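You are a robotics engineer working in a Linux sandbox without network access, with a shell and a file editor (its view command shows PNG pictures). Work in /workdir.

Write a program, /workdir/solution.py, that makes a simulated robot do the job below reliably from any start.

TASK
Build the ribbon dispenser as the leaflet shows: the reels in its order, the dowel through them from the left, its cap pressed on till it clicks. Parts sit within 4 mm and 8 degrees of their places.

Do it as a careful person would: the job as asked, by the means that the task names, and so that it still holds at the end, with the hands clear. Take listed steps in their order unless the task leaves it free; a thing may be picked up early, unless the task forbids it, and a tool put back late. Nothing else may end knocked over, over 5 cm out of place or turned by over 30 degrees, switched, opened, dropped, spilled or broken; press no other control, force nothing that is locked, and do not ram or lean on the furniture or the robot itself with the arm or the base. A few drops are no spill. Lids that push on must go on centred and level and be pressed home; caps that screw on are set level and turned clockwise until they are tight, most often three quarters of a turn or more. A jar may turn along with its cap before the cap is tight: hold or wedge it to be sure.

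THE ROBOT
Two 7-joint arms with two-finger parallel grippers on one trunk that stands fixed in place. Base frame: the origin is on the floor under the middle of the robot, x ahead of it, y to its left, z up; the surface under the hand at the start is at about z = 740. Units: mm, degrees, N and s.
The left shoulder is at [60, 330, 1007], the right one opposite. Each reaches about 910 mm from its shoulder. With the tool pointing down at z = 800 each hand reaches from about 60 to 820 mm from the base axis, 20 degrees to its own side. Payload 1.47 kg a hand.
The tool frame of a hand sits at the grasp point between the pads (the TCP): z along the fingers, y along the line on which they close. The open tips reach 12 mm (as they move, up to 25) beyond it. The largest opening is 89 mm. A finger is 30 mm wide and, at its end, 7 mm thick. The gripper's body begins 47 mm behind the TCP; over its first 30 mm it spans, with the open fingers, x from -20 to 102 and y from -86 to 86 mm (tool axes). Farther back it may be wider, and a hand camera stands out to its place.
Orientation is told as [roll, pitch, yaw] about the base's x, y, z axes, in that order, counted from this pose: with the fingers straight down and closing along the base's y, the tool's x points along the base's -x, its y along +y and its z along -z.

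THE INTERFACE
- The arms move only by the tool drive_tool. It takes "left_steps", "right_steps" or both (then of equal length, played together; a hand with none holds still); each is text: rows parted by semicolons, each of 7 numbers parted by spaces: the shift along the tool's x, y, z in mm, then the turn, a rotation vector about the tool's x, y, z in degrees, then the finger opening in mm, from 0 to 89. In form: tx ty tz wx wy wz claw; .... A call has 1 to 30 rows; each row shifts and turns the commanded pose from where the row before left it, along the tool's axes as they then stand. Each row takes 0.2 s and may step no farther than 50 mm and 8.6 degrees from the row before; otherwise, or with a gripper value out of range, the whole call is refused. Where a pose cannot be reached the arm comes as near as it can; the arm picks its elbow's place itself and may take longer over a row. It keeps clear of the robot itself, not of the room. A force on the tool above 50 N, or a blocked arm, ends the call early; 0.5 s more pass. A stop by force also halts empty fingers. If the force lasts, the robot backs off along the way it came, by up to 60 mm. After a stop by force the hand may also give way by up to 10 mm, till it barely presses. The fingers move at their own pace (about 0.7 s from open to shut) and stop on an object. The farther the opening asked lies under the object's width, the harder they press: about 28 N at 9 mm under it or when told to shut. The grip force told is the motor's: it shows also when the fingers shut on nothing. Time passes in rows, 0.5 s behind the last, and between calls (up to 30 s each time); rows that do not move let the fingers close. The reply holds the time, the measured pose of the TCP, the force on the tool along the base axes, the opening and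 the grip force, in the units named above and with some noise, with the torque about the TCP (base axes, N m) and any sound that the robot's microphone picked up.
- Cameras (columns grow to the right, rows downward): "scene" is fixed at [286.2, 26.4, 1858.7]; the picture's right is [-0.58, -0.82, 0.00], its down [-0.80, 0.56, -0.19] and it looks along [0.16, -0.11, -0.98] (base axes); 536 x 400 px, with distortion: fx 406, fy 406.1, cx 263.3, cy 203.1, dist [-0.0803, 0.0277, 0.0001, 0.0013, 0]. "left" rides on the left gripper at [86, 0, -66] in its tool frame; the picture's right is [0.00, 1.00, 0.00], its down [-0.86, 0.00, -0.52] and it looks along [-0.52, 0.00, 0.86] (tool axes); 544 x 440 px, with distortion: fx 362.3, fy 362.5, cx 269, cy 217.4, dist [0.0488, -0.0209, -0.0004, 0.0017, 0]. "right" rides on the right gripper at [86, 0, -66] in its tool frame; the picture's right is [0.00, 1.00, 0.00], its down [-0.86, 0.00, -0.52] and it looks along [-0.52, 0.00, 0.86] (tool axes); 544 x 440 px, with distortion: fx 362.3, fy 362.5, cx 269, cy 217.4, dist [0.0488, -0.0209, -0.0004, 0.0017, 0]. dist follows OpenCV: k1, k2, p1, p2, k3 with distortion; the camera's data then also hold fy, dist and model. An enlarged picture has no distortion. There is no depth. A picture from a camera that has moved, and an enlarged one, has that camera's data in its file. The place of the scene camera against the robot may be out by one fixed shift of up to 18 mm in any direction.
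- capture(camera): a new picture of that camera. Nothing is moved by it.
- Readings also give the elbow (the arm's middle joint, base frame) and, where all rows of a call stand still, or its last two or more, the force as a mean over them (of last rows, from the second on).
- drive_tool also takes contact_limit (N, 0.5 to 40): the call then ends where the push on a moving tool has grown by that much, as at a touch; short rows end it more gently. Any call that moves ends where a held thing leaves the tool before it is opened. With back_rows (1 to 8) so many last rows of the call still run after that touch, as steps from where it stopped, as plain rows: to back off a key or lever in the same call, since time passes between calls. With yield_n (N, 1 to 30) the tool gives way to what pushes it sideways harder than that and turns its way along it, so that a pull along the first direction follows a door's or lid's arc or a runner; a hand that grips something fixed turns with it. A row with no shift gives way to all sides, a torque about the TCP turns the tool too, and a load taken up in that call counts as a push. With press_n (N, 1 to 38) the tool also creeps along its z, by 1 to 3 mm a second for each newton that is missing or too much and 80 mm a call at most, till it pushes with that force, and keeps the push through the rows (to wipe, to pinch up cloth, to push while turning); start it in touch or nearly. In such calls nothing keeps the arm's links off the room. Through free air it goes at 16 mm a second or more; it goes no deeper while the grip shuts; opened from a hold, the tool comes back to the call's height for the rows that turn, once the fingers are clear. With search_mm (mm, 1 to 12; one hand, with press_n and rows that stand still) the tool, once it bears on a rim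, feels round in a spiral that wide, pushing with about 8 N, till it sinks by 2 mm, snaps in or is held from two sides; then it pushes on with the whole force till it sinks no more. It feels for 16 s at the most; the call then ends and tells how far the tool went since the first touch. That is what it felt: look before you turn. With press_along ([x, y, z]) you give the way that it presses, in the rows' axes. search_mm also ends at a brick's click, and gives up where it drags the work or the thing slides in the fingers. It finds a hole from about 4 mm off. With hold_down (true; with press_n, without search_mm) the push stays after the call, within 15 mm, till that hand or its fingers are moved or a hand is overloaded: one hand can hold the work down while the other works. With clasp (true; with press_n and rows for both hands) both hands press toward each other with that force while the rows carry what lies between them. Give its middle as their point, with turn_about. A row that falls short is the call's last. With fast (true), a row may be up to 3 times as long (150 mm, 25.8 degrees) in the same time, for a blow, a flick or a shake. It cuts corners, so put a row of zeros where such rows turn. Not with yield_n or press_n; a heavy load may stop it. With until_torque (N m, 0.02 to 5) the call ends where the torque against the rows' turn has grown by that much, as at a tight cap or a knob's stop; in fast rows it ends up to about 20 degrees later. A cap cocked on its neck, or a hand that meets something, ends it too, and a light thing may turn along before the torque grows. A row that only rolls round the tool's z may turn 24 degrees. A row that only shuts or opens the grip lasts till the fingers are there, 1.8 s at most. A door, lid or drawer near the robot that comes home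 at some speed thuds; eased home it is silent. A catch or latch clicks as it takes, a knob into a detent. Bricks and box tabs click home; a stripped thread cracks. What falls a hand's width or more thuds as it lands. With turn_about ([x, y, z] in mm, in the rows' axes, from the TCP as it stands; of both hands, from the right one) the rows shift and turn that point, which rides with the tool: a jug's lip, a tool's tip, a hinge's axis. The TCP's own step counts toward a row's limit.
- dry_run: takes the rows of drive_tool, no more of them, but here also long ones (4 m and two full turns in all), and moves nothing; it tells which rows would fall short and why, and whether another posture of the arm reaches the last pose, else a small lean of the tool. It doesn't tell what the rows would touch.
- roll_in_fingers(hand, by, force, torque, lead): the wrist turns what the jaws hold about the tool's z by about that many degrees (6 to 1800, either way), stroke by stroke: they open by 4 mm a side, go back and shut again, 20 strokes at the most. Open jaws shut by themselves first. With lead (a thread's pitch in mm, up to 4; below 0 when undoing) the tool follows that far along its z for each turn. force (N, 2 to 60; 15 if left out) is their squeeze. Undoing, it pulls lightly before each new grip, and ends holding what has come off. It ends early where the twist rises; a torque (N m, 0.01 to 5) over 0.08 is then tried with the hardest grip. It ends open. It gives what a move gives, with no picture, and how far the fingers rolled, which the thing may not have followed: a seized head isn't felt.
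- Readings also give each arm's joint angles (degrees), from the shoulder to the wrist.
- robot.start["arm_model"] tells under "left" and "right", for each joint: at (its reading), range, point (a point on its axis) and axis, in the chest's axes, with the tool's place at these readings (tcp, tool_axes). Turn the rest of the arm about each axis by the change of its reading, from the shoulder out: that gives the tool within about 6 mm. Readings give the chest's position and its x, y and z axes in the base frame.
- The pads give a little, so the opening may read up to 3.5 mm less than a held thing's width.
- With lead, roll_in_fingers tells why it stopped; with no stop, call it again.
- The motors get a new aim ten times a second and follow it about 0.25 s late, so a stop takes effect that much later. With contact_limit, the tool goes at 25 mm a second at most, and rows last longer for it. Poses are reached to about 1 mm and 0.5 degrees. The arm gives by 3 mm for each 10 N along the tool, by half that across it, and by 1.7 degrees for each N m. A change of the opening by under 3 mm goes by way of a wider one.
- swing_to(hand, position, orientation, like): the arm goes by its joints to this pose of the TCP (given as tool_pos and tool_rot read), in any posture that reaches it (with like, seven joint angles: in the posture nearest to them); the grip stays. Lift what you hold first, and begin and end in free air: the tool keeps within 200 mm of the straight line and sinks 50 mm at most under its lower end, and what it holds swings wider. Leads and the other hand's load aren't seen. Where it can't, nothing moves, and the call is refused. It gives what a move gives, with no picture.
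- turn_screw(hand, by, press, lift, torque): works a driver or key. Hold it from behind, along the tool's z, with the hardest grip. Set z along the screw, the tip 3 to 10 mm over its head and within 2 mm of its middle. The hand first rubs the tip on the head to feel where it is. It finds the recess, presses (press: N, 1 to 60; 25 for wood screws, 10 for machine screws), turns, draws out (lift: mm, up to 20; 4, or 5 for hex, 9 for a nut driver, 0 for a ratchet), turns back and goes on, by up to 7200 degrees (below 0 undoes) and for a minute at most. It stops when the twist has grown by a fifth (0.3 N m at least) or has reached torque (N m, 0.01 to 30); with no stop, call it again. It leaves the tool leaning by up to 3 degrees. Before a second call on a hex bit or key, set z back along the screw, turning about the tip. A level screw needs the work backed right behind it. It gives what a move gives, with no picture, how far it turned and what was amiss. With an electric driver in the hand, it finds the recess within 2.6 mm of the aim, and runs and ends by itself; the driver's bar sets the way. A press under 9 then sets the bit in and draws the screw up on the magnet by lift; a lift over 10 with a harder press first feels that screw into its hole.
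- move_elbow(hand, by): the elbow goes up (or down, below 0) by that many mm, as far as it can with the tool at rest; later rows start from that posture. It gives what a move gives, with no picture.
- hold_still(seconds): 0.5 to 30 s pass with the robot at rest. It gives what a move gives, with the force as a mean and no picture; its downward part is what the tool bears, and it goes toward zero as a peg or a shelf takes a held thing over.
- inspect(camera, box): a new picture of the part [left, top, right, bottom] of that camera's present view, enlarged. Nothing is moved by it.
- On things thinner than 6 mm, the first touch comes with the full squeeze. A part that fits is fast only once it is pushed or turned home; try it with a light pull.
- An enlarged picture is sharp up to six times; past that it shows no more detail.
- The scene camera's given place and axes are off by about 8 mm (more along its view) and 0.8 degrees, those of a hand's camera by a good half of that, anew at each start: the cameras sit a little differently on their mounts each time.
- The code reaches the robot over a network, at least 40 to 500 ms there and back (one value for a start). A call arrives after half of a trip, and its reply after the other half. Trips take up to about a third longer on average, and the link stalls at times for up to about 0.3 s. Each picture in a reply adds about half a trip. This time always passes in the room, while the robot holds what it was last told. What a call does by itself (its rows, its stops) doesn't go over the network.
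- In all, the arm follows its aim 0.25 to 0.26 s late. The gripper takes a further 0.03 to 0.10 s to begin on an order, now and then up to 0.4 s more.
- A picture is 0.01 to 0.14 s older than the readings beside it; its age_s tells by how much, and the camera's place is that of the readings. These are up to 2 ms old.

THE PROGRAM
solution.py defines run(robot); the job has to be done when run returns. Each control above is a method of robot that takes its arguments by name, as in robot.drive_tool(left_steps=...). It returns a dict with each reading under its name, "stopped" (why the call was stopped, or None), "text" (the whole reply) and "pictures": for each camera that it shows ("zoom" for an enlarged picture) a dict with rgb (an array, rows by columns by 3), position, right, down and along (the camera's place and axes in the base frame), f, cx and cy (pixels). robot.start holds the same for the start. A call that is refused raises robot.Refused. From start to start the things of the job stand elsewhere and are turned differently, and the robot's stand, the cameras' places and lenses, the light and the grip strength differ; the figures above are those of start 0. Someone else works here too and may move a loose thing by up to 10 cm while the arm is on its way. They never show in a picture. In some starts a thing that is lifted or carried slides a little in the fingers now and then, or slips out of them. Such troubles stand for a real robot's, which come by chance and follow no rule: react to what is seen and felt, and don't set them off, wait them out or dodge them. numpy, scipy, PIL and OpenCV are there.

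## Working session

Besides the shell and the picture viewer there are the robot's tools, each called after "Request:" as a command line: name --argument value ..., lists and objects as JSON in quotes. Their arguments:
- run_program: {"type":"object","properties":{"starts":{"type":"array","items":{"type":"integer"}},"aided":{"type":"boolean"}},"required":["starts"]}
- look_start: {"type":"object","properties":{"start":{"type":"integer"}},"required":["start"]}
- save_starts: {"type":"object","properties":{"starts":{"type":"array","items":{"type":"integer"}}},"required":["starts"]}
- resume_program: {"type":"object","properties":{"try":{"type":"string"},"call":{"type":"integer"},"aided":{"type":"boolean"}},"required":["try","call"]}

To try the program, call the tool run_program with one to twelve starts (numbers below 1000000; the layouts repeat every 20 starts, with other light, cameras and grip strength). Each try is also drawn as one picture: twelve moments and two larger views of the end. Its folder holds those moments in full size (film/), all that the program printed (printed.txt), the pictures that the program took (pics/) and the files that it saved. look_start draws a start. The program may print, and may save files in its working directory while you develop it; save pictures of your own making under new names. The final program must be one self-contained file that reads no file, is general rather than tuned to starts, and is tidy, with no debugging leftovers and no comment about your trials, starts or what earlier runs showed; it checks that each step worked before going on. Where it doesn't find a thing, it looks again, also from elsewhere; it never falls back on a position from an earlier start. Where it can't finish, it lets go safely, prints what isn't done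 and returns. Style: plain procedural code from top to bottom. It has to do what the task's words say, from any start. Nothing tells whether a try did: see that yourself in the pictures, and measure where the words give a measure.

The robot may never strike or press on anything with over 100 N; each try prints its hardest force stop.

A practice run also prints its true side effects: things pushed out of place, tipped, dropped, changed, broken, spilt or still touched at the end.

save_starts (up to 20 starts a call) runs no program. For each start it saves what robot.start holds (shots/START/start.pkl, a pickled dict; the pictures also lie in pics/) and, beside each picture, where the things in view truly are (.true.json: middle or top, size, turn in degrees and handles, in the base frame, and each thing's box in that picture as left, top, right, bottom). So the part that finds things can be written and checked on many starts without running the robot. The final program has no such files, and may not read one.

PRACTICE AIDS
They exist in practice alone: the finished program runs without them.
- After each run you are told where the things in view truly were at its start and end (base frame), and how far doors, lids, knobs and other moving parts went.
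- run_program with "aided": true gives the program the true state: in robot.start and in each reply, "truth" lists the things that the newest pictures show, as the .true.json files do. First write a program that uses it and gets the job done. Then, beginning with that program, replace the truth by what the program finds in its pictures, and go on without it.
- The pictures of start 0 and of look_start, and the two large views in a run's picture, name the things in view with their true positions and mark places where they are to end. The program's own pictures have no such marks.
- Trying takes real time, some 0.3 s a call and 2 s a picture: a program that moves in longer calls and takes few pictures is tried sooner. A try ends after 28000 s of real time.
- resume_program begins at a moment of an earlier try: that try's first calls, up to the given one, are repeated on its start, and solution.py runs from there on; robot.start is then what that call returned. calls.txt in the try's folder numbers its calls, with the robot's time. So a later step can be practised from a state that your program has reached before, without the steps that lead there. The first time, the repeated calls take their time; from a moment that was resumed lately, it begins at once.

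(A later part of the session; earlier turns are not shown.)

View /workdir/runs/008_start8/film.png

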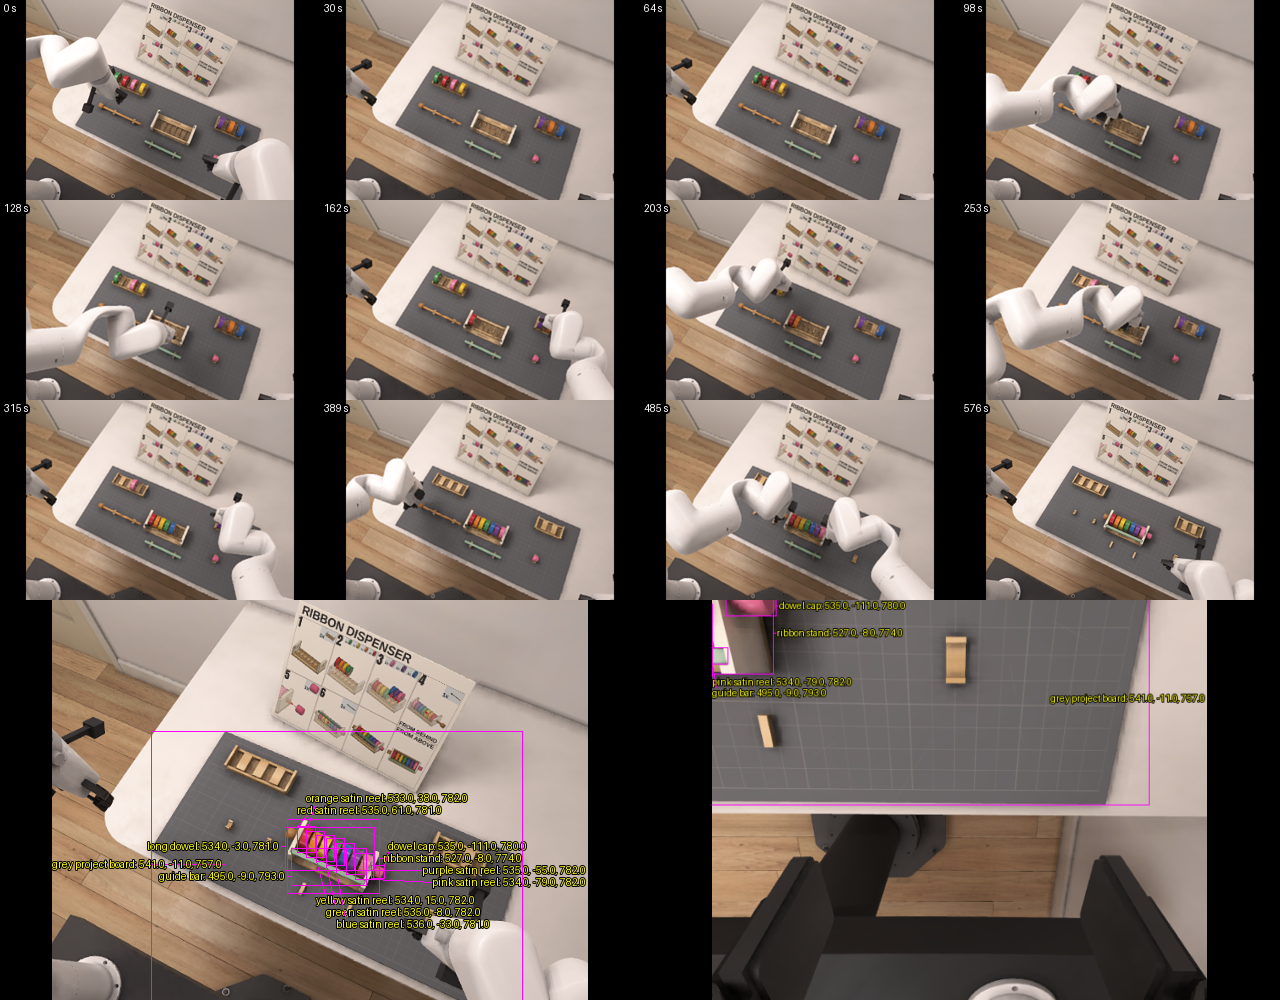

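```bash
cd /workdir; cat mk.sh; cat src/a_head.py src/b_arm.py
```

```text
#!/bin/sh
cd /workdir/src; cat a_head.py b_arm.py c_cam.py d_find.py "$@" > ../solution.py
"""Builds the ribbon dispenser: seven reels, the dowel from the left, its cap, the guide bar.

Poses are 4 x 4 matrices in mm. The stand's frame has its origin under its middle, x toward the
right (pink) end and y toward the back. Every other part has its origin in its middle and x along
its axis; for the dowel and the cap x points the way that is to the right once they are fitted.
"""
import cv2
import numpy as np
from scipy.optimize import least_squares
from scipy.spatial.transform import Rotation

REELS = ["red", "orange", "yellow", "green", "blue", "purple", "pink"]  # leaflet order, left to right
SIDE = {"left": 1, "right": -1}
OTHER = {"left": "right", "right": "left"}
BOARD_Z = 748.0
GRID = 20.0  # pitch of the lines on the project board
TRAVEL_Z = BOARD_Z + 160
FINGERS_DOWN = np.diag([-1.0, 1.0, -1.0, 1.0])

WALL_IN, WALL_OUT, WALL_TOP, HALF_DEPTH = 81.0, 91.0, 52.0, 43.0
SLOT_PITCH, AXLE_Y, AXLE_Z = 23.0, 7.0, 35.5
NOTCH_Y, NOTCH_Z = -32.0, 41.0
REEL_RADIUS = 27.5

state = {}


class Failed(Exception):
    """A step that can't be completed."""


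# ---------------------------------------------------------------- geometry

def frame(xyz=(0, 0, 0), yaw=0.0, pitch=0.0, roll=0.0):
    pose = np.eye(4)
    pose[:3, :3] = Rotation.from_euler("xyz", [roll, pitch, yaw], degrees=True).as_matrix()
    pose[:3, 3] = xyz
    return pose


def nudge(step):
    """The pose for a shift and a rotation vector in degrees."""
    pose = np.eye(4)
    pose[:3, :3] = cv2.Rodrigues(np.radians(np.array(step[3:], float)))[0]
    pose[:3, 3] = step[:3]
    return pose


def between(a, b):
    """Shift and rotation vector that lead from pose a to pose b, in a's axes."""
    step = np.linalg.inv(a) @ b
    return np.r_[step[:3, 3], Rotation.from_matrix(step[:3, :3]).as_rotvec(degrees=True)]


def carry(pose, points):
    return np.asarray(points, float) @ pose[:3, :3].T + pose[:3, 3]


def heading(pose):
    return np.degrees(np.arctan2(pose[1, 0], pose[0, 0]))


def wrap(angle, period=360.0):
    return (angle + period / 2) % period - period / 2


def raised(pose, by):
    return frame((0, 0, by)) @ pose


def tool_at(xyz, yaw, pitch=0.0):
    """Fingers down. At yaw 180 the camera is on the far side; pitch turns its view toward plumb."""
    return frame(xyz, yaw, pitch) @ FINGERS_DOWN


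def tip_reach(gap):
    """How far the finger tips stand out beyond the TCP."""
    return np.interp(gap, [0, 10, 24, 40, 56, 72, 89], [23.5, 24, 24, 23, 20.7, 17, 11.3])


def box(xs, ys, zs):
    return np.array([[x, y, z] for x in xs for y in ys for z in zs], float)


def turned(*rings):
    """Corner points of a body that is round about x, from its (x, radius) rings."""
    angles = np.linspace(0, 2 * np.pi, 48, endpoint=False)
    return np.array([[x, r * np.cos(a), r * np.sin(a)] for x, r in rings for a in angles])


# ---------------------------------------------------------------- arms

def note(reply):
    state["reading"] = reply
    return reply


def tool(hand):
    roll, pitch, yaw = state["reading"][hand + "_tool_rot"]
    return frame(state["reading"][hand + "_tool_pos"], yaw, pitch, roll) @ FINGERS_DOWN


def opening(hand):
    return state["reading"][hand + "_finger_gap"]


def forward(hand, joints):
    """Tool pose at these joint angles, with a point on each joint's axis and the axes."""
    arm = state["arms"][hand]
    pose, points, axes = frame(state["chest"]), [], []
    for point, axis, turn in zip(np.array(arm["point"]), np.array(arm["axis"]), joints - np.array(arm["at"])):
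        points.append(carry(pose, point))
        axes.append(pose[:3, :3] @ axis)
        joint = nudge(np.r_[0, 0, 0, axis * turn])
        joint[:3, 3] = point - joint[:3, :3] @ point
        pose = pose @ joint
    end = frame(arm["tcp"])
    end[:3, :3] = np.array(arm["tool_axes"]).T
    return pose @ end, np.array(points), np.array(axes)


def bearing(hand, xyz):
    """Direction from the shoulder to a point, in degrees."""
    shoulder = state["chest"] + state["arms"][hand]["point"][0]
    return np.degrees(np.arctan2(xyz[1] - shoulder[1], xyz[0] - shoulder[0]))


def posture(hand, goal):
    """Joint angles with the elbow up for this tool pose, or None if it isn't well within reach."""
    joints = np.array([-SIDE[hand] * bearing(hand, goal[:3, 3]), 10, 0, 100, 0, 85, 0.0])
    joints[6] = between(forward(hand, joints)[0], goal)[5] * np.sign(forward(hand, joints)[2][6, 2]) * -1
    for _ in range(40):
        pose, points, axes = forward(hand, joints)
        step = between(pose, goal)
        miss = np.r_[pose[:3, :3] @ step[:3], 300 * pose[:3, :3] @ np.radians(step[3:])]
        if np.linalg.norm(miss) < 1:
            low, high = np.array(state["arms"][hand]["range"]).T
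            free = (joints > low + 15) & (joints < high - 15)
            return joints if free.all() and joints[3] > 42 else None
        jacobian = np.vstack([np.cross(axes, pose[:3, 3] - points).T, 300 * axes.T])
        jacobian[:, 2] = 0
        change = jacobian.T @ np.linalg.solve(jacobian @ jacobian.T + 100 * np.eye(6), miss)
        joints += np.degrees(change * min(1, 0.3 / np.abs(change).max()))
    return None


def swing(hand, goal):
    joints = posture(hand, goal)
    angles = Rotation.from_matrix((goal @ FINGERS_DOWN)[:3, :3]).as_euler("xyz", degrees=True)
    note(state["robot"].swing_to(hand=hand, position=goal[:3, 3].tolist(), orientation=angles.tolist(),
                                 like=joints.tolist()))


def drive(hand, steps, **options):
    """Plays the steps with the present grip order; returns why it was stopped, or None."""
    rows = [" ".join(f"{v:.3f}" for v in (*step, state["grip"][hand])) for step in steps]
    for first in range(0, len(rows), 30):
        reply = note(state["robot"].drive_tool(**{hand + "_steps": "; ".join(rows[first:first + 30])}, **options))
        state["heard"] += reply["text"]
        log(hand, reply)  # DEBUG
        if reply["stopped"]:
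            return reply["stopped"]
    return None


def move(hand, *goals, pace=40.0, **options):
    """Straight lines through the goals, at most pace mm a row, and a moment to settle."""
    pose, steps = tool(hand), []
    for goal in goals:
        whole = between(pose, goal)
        count = int(np.ceil(max(np.linalg.norm(whole[:3]) / pace, np.linalg.norm(whole[3:]) / 8, 0.1)))
        marks = [pose @ nudge(whole * k / count) for k in range(count + 1)]
        steps += [between(a, b) for a, b in zip(marks, marks[1:])]
        pose = goal
    return drive(hand, steps + [np.zeros(6)] * (1 if len(steps) < 2 else 3), **options)


def settle(hand, goal):
    """Trims out what the arm misses the goal by."""
    for _ in range(3):
        miss = between(tool(hand), goal)
        if np.linalg.norm(miss[:3]) < 0.3 and np.linalg.norm(miss[3:]) < 0.15:
            return
        move(hand, goal)


def grip(hand, gap):
    state["grip"][hand] = gap
    drive(hand, [np.zeros(6)] * 2)
    return opening(hand)


def wrist_yaw(hand, pose):
    """The tool's yaw, counted so that it runs through the last joint's range without a jump."""
    middle = 180 + bearing(hand, pose[:3, 3])
    return middle + wrap(np.degrees(np.arctan2(-pose[0, 1], pose[1, 1])) - middle)


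def travel(hand, goal, height=TRAVEL_Z):
    """Up, across and down to the goal, with the wrist turning the way that it has room."""
    start = tool(hand)
    if np.linalg.norm(goal[:2, 3] - start[:2, 3]) > 10 or np.linalg.norm(between(start, goal)[3:]) > 10:
        a, b = (raised(pose, max(0, height - pose[2, 3])) for pose in (start, goal))
        yaw_a, yaw_b = wrist_yaw(hand, a), wrist_yaw(hand, b)
        lean_a, lean_b = frame(yaw=-yaw_a) @ a, frame(yaw=-yaw_b) @ b
        path = []
        for part in np.linspace(0, 1, 2 + int(abs(yaw_b - yaw_a) // 90)):
            pose = frame(yaw=yaw_a + part * (yaw_b - yaw_a)) @ lean_a @ nudge(part * between(lean_a, lean_b))
            pose[:3, 3] = a[:3, 3] + part * (b[:3, 3] - a[:3, 3])
            path.append(pose)
        return move(hand, *path, goal)
    return move(hand, goal)


def rest_pose(hand):
    return tool_at((380, 430 * SIDE[hand], 1000), 180)


def park(hand):
    if np.linalg.norm(between(tool(hand), rest_pose(hand))) > 20:
        travel(hand, rest_pose(hand))
```

```bash
cd /workdir; cat src/c_cam.py src/d_find.py
```

```text
# ---------------------------------------------------------------- cameras

def project(view, points):
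    image = carry(np.linalg.inv(view["pose"]), points) @ view["lens"].T
    return image[..., :2] / np.maximum(image[..., 2:], 1)


def on_level(view, pixels, z):
    """Where the rays through these pixels meet the level z."""
    pixels = np.asarray(pixels, float)
    rays = np.concatenate([pixels, np.ones(pixels.shape[:-1] + (1,))], -1)
    rays = rays @ np.linalg.inv(view["lens"]).T @ view["pose"][:3, :3].T
    eye = view["pose"][:3, 3]
    return eye + rays * (z - eye[2]) / np.minimum(rays[..., 2:], -0.05)


def sample(image, pixels):
    pixels = pixels.astype(np.float32)
    return cv2.remap(image, pixels[..., 0], pixels[..., 1], cv2.INTER_LINEAR, borderMode=cv2.BORDER_REPLICATE)


def hide(view, solids):
    """Marks the part of the view that these convex bodies cover."""
    for corners in solids:
        hull = cv2.convexHull(project(view, corners).round().astype(np.int32))
        cv2.fillConvexPoly(view["hidden"], hull, 1)


def finger_solids(hand):
    half, tip = opening(hand) / 2, tip_reach(opening(hand))
    solids = []
    for side in (-1, 1):
        solids.append(box((-17, 17), (side * (half - 1), side * (half + 8)), (tip - 50, tip + 1.5)))
        solids.append(box((-14, 14), (side * half, side * (half + 15)), (tip - 40, tip - 11)))
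        solids.append(box((-16, 16), (side * half, side * (half + 32)), (-50, tip - 39)))
    return [carry(tool(hand), solid) for solid in solids]


def picture(hand):
    """A view from the hand's camera, free of distortion, with the fingers marked as hidden."""
    shot = state["robot"].capture(camera=hand)["pictures"][hand]
    lens = np.array([[shot["f"], 0, shot["cx"]], [0, shot.get("fy", shot["f"]), shot["cy"]], [0, 0, 1]])
    distortion = np.array(shot.get("dist", [0, 0, 0, 0]), float)
    given = frame(shot["position"])
    given[:3, :3] = Rotation.from_matrix(np.array([shot["right"], shot["down"], shot["along"]]).T).as_matrix()
    hidden = cv2.undistort(np.full(shot["rgb"].shape[:2], 255, np.uint8), lens, distortion) < 255
    view = {"rgb": cv2.undistort(shot["rgb"], lens, distortion).astype(np.float32), "lens": lens,
            "given": given, "pose": given @ state["mount"][hand], "hidden": hidden.astype(np.uint8)}
    hide(view, finger_solids(hand))
    keep(hand, view)  # DEBUG
    return view


def viewpoint(target, yaw, pitch, distance, above=10.0):
    """The tool pose that shows the target so many degrees above the middle of the picture."""
    angle = np.radians(31.2 - above)
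    in_tool = np.array([86 - distance * np.sin(angle), 0, -66 + distance * np.cos(angle)])
    pose = tool_at((0, 0, 0), yaw, pitch)
    pose[:3, 3] = target - pose[:3, :3] @ in_tool
    return pose


def grid_points(view):
    """Pixels on the board's thin bright lines, and for each the base axis that crosses its line."""
    smooth = cv2.GaussianBlur(np.log(view["rgb"].mean(2) + 5), (0, 0), 1.3)
    gy, gx = np.gradient(smooth)
    gxy, gxx = np.gradient(gx)
    gyy = np.gradient(gy, axis=0)
    bend = (gxx + gyy) / 2 - np.hypot((gxx - gyy) / 2, gxy)
    angle = np.arctan2(2 * gxy, gxx - gyy) / 2
    across = np.dstack([-np.sin(angle), np.cos(angle)])
    offset = across * (-(gx * across[..., 0] + gy * across[..., 1]) / np.minimum(bend, -1e-6))[..., None]
    calm = cv2.morphologyEx(smooth, cv2.MORPH_GRADIENT, np.ones((11, 11))) < 0.25
    crest = (bend < -0.002) & (np.abs(offset).max(2) <= 0.5) & calm & (view["hidden"] == 0)
    pixels = np.argwhere(crest)[:, ::-1] + offset[crest]
    points = on_level(view, pixels, BOARD_Z)
    along = np.abs(on_level(view, pixels + across[crest][:, ::-1] * (1, -1), BOARD_Z) - points)[:, :2]
    good = (along.min(1) < 0.2 * along.max(1)) & (np.linalg.norm(points - view["pose"][:3, 3], axis=1) < 340)
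    stride = max(1, good.sum() // 1500)
    return pixels[good][::stride], along.argmin(1)[good][::stride]


def fit_mount(views):
    """The camera's true seat on the hand: the one that makes all views show one square grid.

    Returns it with the grid's heading and the smallest share of a view's line points that fit."""
    lines = [grid_points(view) for view in views]
    if min(len(axes) for _, axes in lines) < 100:
        return np.eye(4), 0.0, 0.0

    def places(seat, yaw):
        spots = [on_level(dict(view, pose=view["given"] @ nudge(seat)), pixels, BOARD_Z)
                 for view, (pixels, _) in zip(views, lines)]
        return [carry(frame(yaw=-yaw), spot - views[0]["given"][:3, 3])[np.arange(len(spot)), axes]
                for spot, (_, axes) in zip(spots, lines)]

    def phases(seat, yaw):
        return np.array([[np.exp(2j * np.pi * place[axes == k] / GRID).sum() for k in (0, 1)]
                         for place, (_, axes) in zip(places(seat, yaw), lines)])

    def misses(values):
        return [wrap(place - values[7 + axes], GRID) for place, (_, axes) in zip(places(values[:6], values[6]), lines)]

    yaw = max(np.arange(-10, 10.1, 1), key=lambda angle: np.abs(phases(np.zeros(6), angle)).sum())
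    seats = [np.r_[x, y, z, 0, 0, 0] for x in range(-8, 9, 2) for y in range(-8, 9, 2) for z in (-6, 0, 6)]
    seat = max(seats, key=lambda trial: np.abs(phases(trial, yaw).sum(0)).sum())
    values = np.r_[seat, yaw, np.angle(phases(seat, yaw).sum(0)) * GRID / (2 * np.pi)]
    for scale in (2.0, 0.3):
        values = least_squares(lambda v: np.concatenate(misses(v)), values, loss="cauchy", f_scale=scale).x
    return nudge(values[:6]), values[6], min((np.abs(miss) < 0.7).mean() for miss in misses(values))


# ---------------------------------------------------------------- finding things

def stand_lines():
    lines = [((-75, y, 16), (75, y, 16)) for y in (-22.5, -15.5, 29.5, 36.5)]
    for side in (-1, 1):
        corners = [(WALL_IN, -42), (WALL_IN, NOTCH_Y - 5.5), (86.5, NOTCH_Y - 5.5), (86.5, NOTCH_Y + 5.5),
                   (WALL_IN, NOTCH_Y + 5.5), (WALL_IN, 42)]
        lines += [((side * a[0], a[1], WALL_TOP), (side * b[0], b[1], WALL_TOP)) for a, b in zip(corners, corners[1:])]
    return np.array(lines, float)


# For each thing: its convex solids, further edges, its hue, the hue's spread and its least saturation.
DEPTH = (-HALF_DEPTH, HALF_DEPTH)
THINGS = {
    "stand": {"solids": [box((-WALL_OUT, -WALL_IN), DEPTH, (0, WALL_TOP)), box((WALL_IN, WALL_OUT), DEPTH, (0, WALL_TOP)),
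                         box((-WALL_IN, WALL_IN), DEPTH, (0, 8))], "lines": stand_lines(), "colour": (0, 1e4, 0.2)},
    "dowel": {"solids": [turned((-109, 10), (-107, 12), (-91, 12), (-89, 10)), turned((-89, 5), (104, 5), (109, 2.5))],
              "colour": (35, 22, 0.25)},
    "cap": {"solids": [turned((-11, 10), (-9, 12), (9, 12), (11, 10))], "colour": (334, 17, 0.2)},
    "bar": {"solids": [box((-86, 86), (-5, 5), (-5, 5))], "colour": (138, 35, 0.11)},
}
for reel, colour in zip(REELS, [(358, 11, 0.4), (26, 11, 0.56), (52, 10, 0.42), (126, 30, 0.29), (216, 22, 0.3),
                                (275, 22, 0.25), (330, 17, 0.17)]):
    THINGS[reel] = {"solids": [turned((x - 0.75, REEL_RADIUS), (x + 0.75, REEL_RADIUS)) for x in (-8.25, 8.25)]
                    + [turned((-7.5, 25), (7.5, 25))], "colour": colour}

FLAT = (20, 20, 0, 0, 0, 15)  # how far a thing that lies on the board may be off: x, y, z, and turns about them


def ramp(values, middle, width):
    return np.clip((values - middle) / width + 0.5, 0, 1)


def on_board(points, margin=0.0):
    local = carry(np.linalg.inv(state["board"]), points)
    return (np.abs(local[..., 0]) < 175 + margin) & (np.abs(local[..., 1]) < 390 + margin)


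def likeness(view, name):
    """How much each pixel has the thing's colour, with the board taken as neutral grey."""
    if "hsv" not in view:
        rows, columns = view["hidden"].shape
        board = on_board(on_level(view, np.dstack(np.meshgrid(range(columns), range(rows))), BOARD_Z), -8)
        smooth = cv2.GaussianBlur(view["rgb"], (0, 0), 0.8)
        pixels = smooth[board & (view["hidden"] == 0)] if board.mean() > 0.1 else smooth.reshape(-1, 3)
        tint = np.ptp(pixels, axis=1) / (pixels.max(1) + 1)
        view["hsv"] = cv2.cvtColor(smooth / np.median(pixels[tint <= np.median(tint)], axis=0), cv2.COLOR_RGB2HSV)
    hue, saturation, value = np.moveaxis(view["hsv"], 2, 0)
    middle, spread, least = THINGS[name]["colour"]
    like = ramp(-np.abs(wrap(hue - middle)), -spread, 0.5 * spread) * ramp(saturation, least, 0.1) * ramp(value, 0.4, 0.2)
    return like.astype(np.float32)


def solids_at(name, pose):
    return [carry(pose, solid) for solid in THINGS[name]["solids"]]


def outline(view, name, pose):
    """Points along the thing's visible edges, their outward normals in the view, and the share in view."""
    solids = solids_at(name, pose)
    hulls = [cv2.convexHull(project(view, solid).astype(np.float32), returnPoints=False)[:, 0] for solid in solids]
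    chains = [solid[np.r_[hull, hull[0]]] for solid, hull in zip(solids, hulls)]
    chains += [carry(pose, line) for line in THINGS[name].get("lines", [])]
    corners = [project(view, chain) for chain in chains]
    spans = [np.linalg.norm(np.diff(corner, axis=0), axis=1) + 1e-9 for corner in corners]
    outward = [np.diff(corner, axis=0)[:, ::-1] * (1, -1) / span[:, None] for corner, span in zip(corners, spans)]
    points, normals = [], []
    for number, (chain, lengths) in enumerate(zip(chains, spans)):
        ends = np.cumsum(lengths)
        at = np.arange(min(1.5, ends[-1] / 2), ends[-1], max(3.0, ends[-1] / 400))
        side = np.searchsorted(ends, at)
        found = chain[side + 1] + (chain[side] - chain[side + 1]) * ((ends[side] - at) / lengths[side])[:, None]
        outer = np.ones(len(at), bool)
        for other in range(len(solids)):
            if other != number and number < len(solids):
                outer &= ((project(view, found)[:, None] - corners[other][:-1]) * outward[other]).sum(2).max(1) > 0.5
        points.append(found[outer])
        normals.append(outward[number][side][outer])
    points, normals = np.concatenate(points), np.concatenate(normals)
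    seen = sample(view["hidden"], project(view, points)[None].round())[0] == 0
    seen &= (np.abs(project(view, points) / view["hidden"].shape[::-1] - 0.5) < 0.49).all(1)
    return points[seen], normals[seen], seen.mean()


def nearest_edges(view, like, pixels, normals, reach):
    """Distance along each normal to the best edge, and how clear it is (0 to 1).

    With a likeness map that is where the thing's colour ends; without, any change of colour."""
    offsets = np.arange(-reach - 1, reach + 1.1, 0.5)
    spots = pixels[:, None] + offsets[:, None] * normals[:, None]
    along = normals[:, None, ::-1] * (1, -1)
    profile = sum(sample(view["rgb"] if like is None else like, spots + k * along) for k in (-1, 0, 1)) / 3
    if like is None:
        slope = np.linalg.norm(profile[:, 4:] - profile[:, :-4], axis=2) / (profile.mean((1, 2))[:, None] + 20) / 0.2
    else:
        slope = np.maximum(profile[:, :-4] - profile[:, 4:], 0) / 0.4
    offsets = offsets[2:-2]
    peaks = (slope[:, 1:-1] >= slope[:, :-2]) & (slope[:, 1:-1] > slope[:, 2:])
    merit = peaks * np.sqrt(slope[:, 1:-1]) * np.exp(-(offsets[1:-1] / reach) ** 2)
    row, best = np.arange(len(pixels)), merit.argmax(1) + 1
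    before, top, after = slope[row, best - 1], slope[row, best], slope[row, best + 1]
    fine = np.clip(0.25 * (before - after) / np.minimum(before - 2 * top + after, -1e-6), -0.25, 0.25)
    return offsets[best] + fine, np.minimum(top, 1) * peaks.any(1)


def fit(name, pose, views, slack=FLAT, axes=np.eye(4), reach=12):
    """Moves the thing's model onto its edges in the views. Returns the pose and a score from 0 to 1.

    slack is how far it may be off along and about the axes."""
    likes = [None if name == "stand" else likeness(view, name) for view in views]
    slack, total, score = np.array(slack, float), np.zeros(6), 0.0
    for span in (reach, reach, 0.7 * reach, 0.5 * reach, 6, 4, 2.5, 2.5, 2.5):
        pivot = axes.copy()
        pivot[:3, 3] = pose[:3, 3]
        trials = [pivot @ nudge(0.01 * unit) @ np.linalg.inv(pivot) for unit in np.eye(6)]
        slopes, gaps, weights, shares = [], [], [], []
        for view, like in zip(views, likes):
            points, normals, share = outline(view, name, pose)
            shares.append(share)
            if len(points) > 8:
                pixels = project(view, points)
                gap, weight = nearest_edges(view, like if span > 3 else None, pixels, normals, span)
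                slopes.append(np.array([((project(view, carry(t, points)) - pixels) * normals).sum(1) for t in trials]).T)
                gaps.append(gap)
                weights.append(weight)
        if not gaps:
            return pose, 0.0
        slope, gap, weight = np.concatenate(slopes) * slack / 0.01, np.concatenate(gaps), np.concatenate(weights)
        score = (weight * (np.abs(gap) < 1.5)).mean() * min(1, max(shares) / 0.5)
        step = np.zeros(6)
        for scale in (span, span / 2, span / 4):
            trust = weight / (1 + ((gap - slope @ step) / scale) ** 2) ** 2 / 4
            step = np.linalg.solve(slope.T @ (slope * trust[:, None]) + np.eye(6), slope.T @ (trust * gap) - total)
        total += step
        pose = pivot @ nudge(step * slack) @ np.linalg.inv(pivot) @ pose
    if name != "stand":
        score *= min(1, max(filled(view, like, name, pose) for view, like in zip(views, likes)) / 0.55)
    return pose, score


def filled(view, like, name, pose):
    """How much more of the thing's colour lies inside its outline than just outside."""
    body = {**view, "hidden": np.zeros_like(view["hidden"])}
    hide(body, solids_at(name, pose))
    inside = (body["hidden"] > 0) & (view["hidden"] == 0)
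    around = (cv2.dilate(body["hidden"], np.ones((13, 13))) > cv2.dilate(body["hidden"], np.ones((5, 5))))
    return like[inside].mean() - like[around].mean() if inside.any() and around.any() else 0.0


def candidates(view, name, size, z, count):
    """The spots on level z where a rectangle of this size has most of the thing's colour, as poses."""
    scale = 2.0
    across, ahead = np.meshgrid(np.arange(-450, 450, scale), np.arange(-260, 230, scale))
    points = carry(state["board"], np.dstack([ahead, across, np.full(ahead.shape, z - BOARD_Z)]))
    like = likeness(view, name) * (view["hidden"] == 0)
    like[[0, -1]] = like[:, [0, -1]] = 0
    plan = sample(like, project(view, points))
    radius = np.hypot(*size) / 2 + 10
    across, ahead = np.meshgrid(*[np.arange(-(radius // scale), radius // scale + 1) * scale] * 2)
    yaws = np.arange(0, 180, np.clip(500 / size[0], 3, 15))
    scores = []
    for yaw in np.radians(yaws):
        beyond = np.maximum(np.abs(ahead * np.cos(yaw) + across * np.sin(yaw)) - size[0] / 2,
                            np.abs(across * np.cos(yaw) - ahead * np.sin(yaw)) - size[1] / 2)
        inside, around = ramp(-beyond, 0, scale), (beyond > 2) & (beyond < 10)
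        scores.append(cv2.filter2D(plan, -1, inside / inside.sum() - 0.8 * around / around.sum()))
    best, turn = np.max(scores, 0), np.argmax(scores, 0)
    poses = []
    while len(poses) < count and best.max() > 0.2:
        spot = np.unravel_index(best.argmax(), best.shape)
        poses.append(frame(points[spot], heading(state["board"]) + yaws[turn[spot]]))
        best[np.linalg.norm(points - points[spot], axis=2) < 15] = 0
    return poses


def poses_near(name, view):
    """Ways in which the thing may lie in this view, to start fits from."""
    poses = []
    if name == "stand":
        for spot in candidates(view, name, (168, 88), BOARD_Z + 14, 3):
            poses += [spot @ frame((x, y, -14), yaw) for yaw in (0, 180) for x, y in ((0, 0), (-7, 0), (7, 0))]
    elif name == "dowel":
        for spot in candidates(view, name, (218, 12), BOARD_Z + 17, 3):
            poses += [spot @ frame(yaw=yaw) for yaw in (0, 180)]
    elif name == "bar":
        poses = candidates(view, name, (172, 10), BOARD_Z + 13, 2)
    elif name == "cap":
        for spot in candidates(view, name, (24, 24), BOARD_Z + 16, 3):
            poses += [spot @ frame(yaw=yaw) for yaw in (0, 90)]
    else:
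        for spot in candidates(view, name, (30, 55), BOARD_Z + 33, 3):
            poses += [spot @ frame(yaw=yaw) for yaw in (0, -40, 40)]
    return poses
```

```bash
cd /workdir; cat src/e_look.py src/f_steps.py src/dbg.py
```

```text
# ---------------------------------------------------------------- looking

def find_board():
    """Finds the dark board by the bright table around it."""
    scale = 4.0
    across, ahead = np.meshgrid(np.arange(-800, 800, scale), np.arange(100, 950, scale))
    points = np.dstack([ahead, across, np.full(ahead.shape, BOARD_Z)])
    steps = []
    for x in (470, 380, 540):
        for hand in SIDE:
            travel(hand, viewpoint((x + 85, 230 * SIDE[hand], BOARD_Z), 180, 31, 470))
            view = picture(hand)
            light = np.where(view["hidden"] > 0, np.nan, np.log(view["rgb"].mean(2) + 5)).astype(np.float32)
            light[[0, -1]] = light[:, [0, -1]] = np.nan
            plan = sample(light, project(view, points))
            steps.append([np.nan_to_num(np.roll(plan, -2, k) - np.roll(plan, 2, k)).clip(-0.5, 0.5) for k in (0, 1)])
        brighter = np.sum(steps, 0).clip(-0.5, 0.5)
        rim = np.array([(u, 0) for u in (-175, 175)])[:, None] + np.linspace((0, -390), (0, 390), 60)
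        ends = np.array([(0, v) for v in (-390, 390)])[:, None] + np.linspace((-175, 0), (175, 0), 30)
        best = (0.0, None)
        for yaw in np.arange(-8, 8.1, 1):
            score = 0
            for axis, sides in enumerate((rim, ends)):
                kernel = np.zeros((121, 221), np.float32)
                for sign, side in zip((-1, 1), sides):
                    cells = (side @ frame(yaw=yaw)[:2, :2].T / scale).round().astype(int) + (60, 110)
                    kernel[cells[:, 0], cells[:, 1]] = sign / 90
                score = score + cv2.filter2D(brighter[axis], -1, kernel, borderType=cv2.BORDER_CONSTANT)
            score = cv2.GaussianBlur(score, (0, 0), 1.5)
            if score.max() > best[0]:
                best = (score.max(), frame(points[np.unravel_index(score.argmax(), score.shape)], yaw))
        dprint("board", round(float(best[0]), 2), show(best[1]))  # DEBUG
        if best[0] > 0.35:
            state["board"] = best[1]
            return
    raise Failed("the project board was not found")


def calibrate(hand):
    park(OTHER[hand])
    for x, y in ((-30, 60), (-50, 160), (-20, 230)):
        target = carry(state["board"], (x, y * SIDE[hand], 0))
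        views = []
        for turn, pitch, distance in ((-70, 10, 230), (0, 20, 260), (55, 0, 200)):
            travel(hand, viewpoint(target, 180 + turn * SIDE[hand], pitch, distance))
            views.append(picture(hand))
        mount, yaw, share = fit_mount(views)
        dprint("mount", hand, between(np.eye(4), mount).round(2), round(yaw, 2), round(share, 2))  # DEBUG
        if share > 0.5:
            state["mount"][hand] = mount
            state["board"] = frame(state["board"][:3, 3], yaw)
            return
    raise Failed(f"the {hand} camera could not be calibrated on the board's grid")


def near_hand(xyz):
    return "left" if xyz[1] > np.clip(state["board"][1, 3], -60, 60) else "right"


def first_in_reach(hand, poses):
    for pose in poses:
        if posture(hand, pose) is not None:
            return pose
    raise Failed(f"a pose is out of the {hand} arm's reach")


def yaws_across(hand, pose):
    """The two tool yaws that put the fingers on a thing's two ends, the handier one first."""
    middle = 180 + bearing(hand, pose[:3, 3]) / 2
    return sorted((heading(pose) - 90, heading(pose) + 90), key=lambda yaw: abs(wrap(yaw - middle)))


def look_at(hand, target, yaws, distance, above=10.0):
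    park(OTHER[hand])
    travel(hand, first_in_reach(hand, (viewpoint(target, yaw, pitch, distance, above)
                                       for pitch in (20, 30, 40) for yaw in (*yaws, 180 + bearing(hand, target)))))
    return picture(hand)


def slot(stand, reel):
    return stand @ frame((SLOT_PITCH * (REELS.index(reel) - 3), AXLE_Y, AXLE_Z))


def notch_contrast(view, stand):
    """How much darker the walls' tops are where this pose has the notches than at the back."""
    spots = box((-84, -83, 83, 84), (NOTCH_Y - 2, NOTCH_Y + 2, -NOTCH_Y - 2, -NOTCH_Y + 2), (WALL_TOP,))
    light = np.log(sample(view["rgb"], project(view, carry(stand, spots))[None])[0].mean(1) + 5)
    return light[spots[:, 1] > 0].mean() - light[spots[:, 1] < 0].mean()


def fit_stand(view, start):
    """The stand's pose and score, leaving out the edges that the parts in it cover."""
    view = {**view, "hidden": view["hidden"].copy()}
    for name in state["fitted"]:
        radius = 14 if name in ("dowel", "cap") else 0
        if name in REELS:
            hide(view, [carry(slot(start, name), turned((-12, 31), (12, 31)))])
        elif radius:
            hide(view, [carry(start @ frame((0, AXLE_Y, AXLE_Z)), turned((side * 91, radius), (side * 115, radius)))
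                        for side in (-1, 1)])
    pose, score = fit("stand", start, [view])
    return pose, score * np.clip(0.9 + notch_contrast(view, pose), 0.7, 1)


def find(name, view, hint=None):
    """The thing's pose in this view or None. A hint is tried before the whole view is searched."""
    def attempt(start):
        return fit_stand(view, start) if name == "stand" else fit(name, start, [view], reach=18)

    pose, score = attempt(hint) if hint is not None else (None, 0.0)
    if score < 0.8:
        pose, score = max([(pose, score)] + [attempt(start) for start in poses_near(name, view)], key=lambda r: r[1])
    dprint("find", name, round(float(score), 2), show(pose))  # DEBUG
    return pose if score > (0.7 if name == "stand" else 0.55) else None


def search(name, hands=tuple(SIDE)):
    """Looks over the board part by part until the thing is seen; notes its rough pose."""
    for view in state["overview"]:
        pose = find(name, view)
        if pose is not None and name not in state["seen"]:
            state["seen"][name] = pose
            return
    state["overview"] = []
    for x, distance in ((40, 390), (-90, 330), (110, 330)):
        for y in (0, 230, -230):
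            target = carry(state["board"], (x, y, 0))
            hand = near_hand(target) if len(hands) > 1 else hands[0]
            view = look_at(hand, target, [180], distance)
            state["overview"].append(view)
            pose = find(name, view)
            if pose is not None:
                state["seen"][name] = pose
                return
    raise Failed(f"the {name} was not found")


def locate(name, hand=None):
    """Takes a close look at the thing from above. Returns the hand that looked, the pose and the view."""
    distance = {"stand": 235, "dowel": 240, "bar": 220}.get(name, 190)
    if name not in state["seen"]:
        search(name)
    for _ in range(6):
        hint = state["seen"][name]
        looker = hand or near_hand(hint[:3, 3])
        target = hint[:3, 3] + (0, 0, 26 if name == "stand" else 0)
        view = look_at(looker, target, yaws_across(looker, hint), distance)
        pose = find(name, view, hint)
        if pose is None:
            state["overview"] = []
            search(name, [hand] if hand else tuple(SIDE))
            continue
        state["seen"][name] = pose
        if np.linalg.norm(pose[:3, 3] - hint[:3, 3]) < 20:
            return looker, pose, view
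    raise Failed(f"the {name} could not be located")


# ---------------------------------------------------------------- handling

WIDTH = {"stand": 10, "dowel": 24, "cap": 24, "bar": 10, **{reel: 18 for reel in REELS}}


def along_tool(pose, by):
    return pose @ frame((0, 0, by))


def holds(hand, name):
    return -4.5 < opening(hand) - WIDTH[name] < 2


def take(hand, name, grasp, gap):
    """Comes down on the grasp pose and shuts the fingers. Tells whether they hold the thing."""
    state["grip"][hand] = gap
    travel(hand, along_tool(grasp, -45), height=BOARD_Z + 120)
    settle(hand, along_tool(grasp, -45))
    if not move(hand, grasp, pace=6, contact_limit=6):
        settle(hand, grasp)
        grip(hand, 0)
        if holds(hand, name):
            return True
        grip(hand, gap)
    move(hand, along_tool(tool(hand), -50))
    return False


def let_go(hand, gap):
    grip(hand, gap)
    move(hand, raised(tool(hand), 45), pace=15)


def building_place():
    """Between the racks and the parts' rests, facing the robot, as near its middle as may be."""
    return state["board"] @ frame((-15, np.clip(-state["board"][1, 3], -85, 5), 0), -90)


def place_stand():
    goal = building_place()
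    for _ in range(5):
        _, stand, _ = locate("stand")
        off = between(goal, stand)
        if np.linalg.norm(off[:2]) < 12 and abs(off[5]) < 6:
            return
        options = []
        for hand in SIDE:
            for end in (-1, 1):
                for yaw in (90, -90):
                    hold = tool_at((86 * end, 0, WALL_TOP), yaw)
                    for part in (1, 0.5):
                        aim = goal @ frame(yaw=off[5] * (1 - part))
                        joints = [posture(hand, raised(pose @ hold, up)) for pose in (stand, aim) for up in (0, 80)]
                        if all(j is not None for j in joints):
                            outside = carry(np.linalg.inv(state["board"]) @ stand, (110 * end, 0, 0))
                            camera = carry(np.linalg.inv(state["board"]) @ stand @ hold, (102, 0, 0))
                            cost = (max(abs(j[6]) for j in joints) / 10 + 40 * (1 - part) + max(0, camera[0] - 200)
                                    + max(0, abs(outside[1]) - 130) * (outside[0] > 30) + max(0, 60 - joints[0][3]))
                            options.append((cost, hand, hold, aim))
        if not options:
            raise Failed("the stand is out of reach")
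        _, hand, hold, aim = min(options, key=lambda option: option[0])
        _, seen, _ = locate("stand", hand)
        if np.linalg.norm(between(stand, seen)[:2]) > 10 or not take(hand, "stand", seen @ hold, 34):
            continue
        start, end = raised(tool(hand), 72), raised(aim @ hold, 72)
        turn = wrist_yaw(hand, end) - wrist_yaw(hand, start)
        path = [frame(seen[:3, 3] + part * (aim[:3, 3] - seen[:3, 3]) + (0, 0, 72), heading(seen) + part * turn) @ hold
                for part in np.linspace(0, 1, 2 + int(abs(turn) // 15))]
        move(hand, *path, raised(aim @ hold, 15), pace=25)
        move(hand, raised(aim @ hold, -2), pace=3, contact_limit=5)
        let_go(hand, 34)
        state["seen"]["stand"] = aim
    raise Failed("the stand could not be set facing the robot")


def place_reel(reel):
    hand, pose, _ = locate(reel)
    hold = frame((0, 0, -REEL_RADIUS + 10 - tip_reach(18)))
    grasp = first_in_reach(hand, (tool_at(pose[:3, 3], yaw, pitch) @ hold
                                  for pitch in (15, 30) for yaw in yaws_across(hand, pose)))
    if not take(hand, reel, grasp, 36):
        return False
    held = np.linalg.inv(tool(hand)) @ pose
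    held[1, 3] = 0
    move(hand, raised(tool(hand), 45), pace=15)
    _, stand, view = locate("stand", hand)
    if not holds(hand, reel):
        return False
    pose, score = fit(reel, tool(hand) @ held, [view], (6, 0.3, 6, 0, 0, 0), tool(hand), 18)
    dprint("held", score, show(held), show(np.linalg.inv(tool(hand)) @ pose))  # DEBUG
    centre = carry(np.linalg.inv(tool(hand)), pose[:3, 3])
    # The fingers don't fit between two reels: they stop just over the neighbours and the reel slides home.
    seat = slot(stand, reel)
    goal = tool_at(seat[:3, 3], yaws_across(hand, seat)[0]) @ frame((-centre[0], 0, -centre[2]))
    if state["fitted"]:
        goal[2, 3] = max(goal[2, 3], seat[2, 3] + REEL_RADIUS + tip_reach(18) + 0.7)
    move(hand, raised(goal, 50))
    move(hand, raised(goal, 14))
    settle(hand, raised(goal, 14))
    move(hand, goal, pace=3, contact_limit=4)
    let_go(hand, 24)
    state["fitted"].append(reel)
    state["grip"][hand] = 89
    _, stand, view = locate("stand", hand)
    pose, score = fit(reel, slot(stand, reel), [view], (3, 5, 0, 0, 3, 3), stand, 8)
    dprint("seated", reel, score, between(slot(stand, reel), pose).round(1))  # DEBUG
    return True


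def thread_dowel():
    _, pose, _ = locate("dowel", "left")
    grasp = pose @ tool_at((-106, 0, tip_reach(24) - 9), 0)
    if not take("left", "dowel", grasp, 44):
        return False
    held = np.linalg.inv(tool("left")) @ pose
    move("left", raised(tool("left"), 60), pace=15)
    stand = state["seen"]["stand"]
    home = frame((-WALL_OUT + 89, AXLE_Y, AXLE_Z))
    ready = frame((-210, 0, 0)) @ home
    travel("left", stand @ ready @ np.linalg.inv(held), height=BOARD_Z + 100)
    views = [picture("left")]
    for pitch, x in ((45, -90), (20, -40), (0, -110)):
        travel("right", viewpoint(carry(stand, (x, 0, 26)), 180, pitch, 235))
        views.append(picture("right"))
    stand, _ = fit_stand(views[2], stand)
    pose, score = fit("dowel", tool("left") @ held, views, (3, 3, 3, 0, 2, 2), tool("left") @ held, 10)
    dprint("dowel", score, between(tool("left") @ held, pose).round(2), between(stand @ ready, pose).round(2), show(stand))  # DEBUG
    held = np.linalg.inv(tool("left")) @ pose
    state["grip"]["right"] = 0
    press = stand @ tool_at((89, 0, WALL_TOP + tip_reach(0)), -90)
    travel("right", raised(press, 12))
    move("right", raised(press, -6), pace=2, contact_limit=8)
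    settle("left", stand @ ready @ np.linalg.inv(held))
    for x in (-140, -70, -10, 0):
        if move("left", stand @ frame((x, 0, 0)) @ home @ np.linalg.inv(held), pace=5, contact_limit=6):
            break
    dprint("in", between(stand @ home, tool("left") @ held).round(1))  # DEBUG
    move("right", raised(tool("right"), 40))
    state["grip"]["right"] = 89
    state["fitted"].append("dowel")
    state["seen"]["stand"] = stand
    return True


def press_cap():
    global park
    old, park = park, lambda hand: None
    _, pose, _ = locate("cap", "right")
    stand = state["seen"]["stand"]
    pose = frame(pose[:3, 3], heading(state["board"]) - 90)
    grasp = pose @ tool_at((6, 0, tip_reach(24) - 3), 180)
    if not take("right", "cap", grasp, 40):
        return False
    held = np.linalg.inv(tool("right")) @ pose
    move("right", raised(tool("right"), 50), pace=15)
    home = frame((WALL_OUT + 11, AXLE_Y, AXLE_Z))
    travel("right", stand @ frame((30, 0, 0)) @ home @ np.linalg.inv(held), height=BOARD_Z + 90)
    settle("right", stand @ frame((30, 0, 0)) @ home @ np.linalg.inv(held))
    picture("right")
    move("right", stand @ frame((10, 0, 0)) @ home @ np.linalg.inv(held), pace=3, contact_limit=5)
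    for k in range(8):
        drive("right", [np.array([-2.0, 0, 0, 0, 0, 0]), np.zeros(6), np.zeros(6)])
        dprint("   L", state["reading"]["left_wrist_force"], state["reading"]["left_tool_pos"])
        if "click" in state["heard"] or abs(state["reading"]["right_wrist_force"][1]) > 30:
            break
    picture("right")
    for k in range(4):
        drive("right", [np.array([2.0, 0, 0, 0, 0, 0]), np.zeros(6), np.zeros(6)])
        if state["reading"]["right_wrist_force"][1] > 4:
            break
    let_go("right", 40)
    let_go("left", 44)
    park = old
    state["fitted"].append("cap")
    state["grip"] = {"left": 89, "right": 89}
    return True


def place_bar():
    hand, pose, _ = locate("bar")
    grasp = first_in_reach(hand, (pose @ tool_at((0, 0, tip_reach(10) - 2.5), yaw)
                                  for yaw in sorted((0, 180), key=lambda y: abs(wrap(heading(pose) + y - 180 - bearing(hand, pose[:3, 3]))))))
    if not take(hand, "bar", grasp, 28):
        return False
    held = np.linalg.inv(tool(hand)) @ pose
    move(hand, raised(tool(hand), 70), pace=15)
    _, stand, view = locate("stand", hand)
    pose, score = fit("bar", tool(hand) @ held, [view], (2, 0.3, 2, 0, 2, 0.3), tool(hand), 10)
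    dprint("held", score, show(held), show(np.linalg.inv(tool(hand)) @ pose))  # DEBUG
    held[1, 3] = 0
    home = stand @ frame((0, NOTCH_Y, NOTCH_Z + 5), 0 if abs(wrap(heading(stand) - heading(grasp @ held))) < 90 else 180)
    goal = home @ np.linalg.inv(held)
    travel(hand, raised(goal, 16))
    settle(hand, raised(goal, 16))
    picture(hand)
    move(hand, goal, pace=1.5, contact_limit=4)
    dprint("bar", between(goal, tool(hand)).round(1))  # DEBUG
    let_go(hand, 14)
    state["grip"][hand] = 89
    locate("stand", hand)
    return True


def run(robot):
    start = robot.start
    state.update(robot=robot, reading=start, arms=start["arm_model"], chest=np.array(start["chest position"]), heard="",
                 grip={"left": 89, "right": 89}, mount={"left": np.eye(4), "right": np.eye(4)},
                 seen={}, overview=[], fitted=[])
    try:
        for hand in SIDE:
            swing(hand, tool_at((420, 330 * SIDE[hand], 1100), 180, 20))
        find_board()
        for hand in SIDE:
            calibrate(hand)
        place_stand()
        for reel in REELS:
            place_reel(reel)
        thread_dowel()
        press_cap()
        place_bar()
        for hand in SIDE:
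            park(hand)
    except Failed as failure:
        print("Not done:", failure)
    finally:  # DEBUG
        dump()  # DEBUG

import pickle
KEPT = []
def dprint(*a):
    with open('log.txt', 'a') as f: print(*a, file=f)
def log(hand, r):
    extra = [l for l in r['text'].split('\n') if not l.startswith(('left', 'right', 'chest', 't:', 'stopped'))]
    dprint('   ', hand[0], r['t'], r[hand + '_tool_pos'], r[hand + '_tool_rot'], 'F', r[hand + '_wrist_force'], 'g', r[hand + '_finger_gap'], r[hand + '_finger_force'],
          'q', [round(v) for v in r[hand + '_joint angles']], r['stopped'] or '', extra or '')
def keep(hand, view):
    KEPT.append(dict(view, rgb=view['rgb'].astype(np.uint8), hidden=view['hidden'].copy(), hand=hand, tool=tool(hand), gap=opening(hand), t=state['reading']['t'],
                     truth=state['reading'].get('truth')))
    dprint('    picture', len(KEPT) - 1, hand)
def dump():
    import gzip
    with gzip.open('views.pkz', 'wb', compresslevel=1) as f: pickle.dump(KEPT, f)
def begin(robot):
    start = robot.start
    state.update(robot=robot, reading=start, arms=start["arm_model"], chest=np.array(start["chest position"]), heard="",
                 grip={"left": 89, "right": 89}, mount={"left": np.eye(4), "right": np.eye(4)})
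def show(p):
    return None if p is None else (p[:3, 3].round(1).tolist(), Rotation.from_matrix(p[:3, :3]).as_euler('xyz', degrees=True).round(1).tolist())
```

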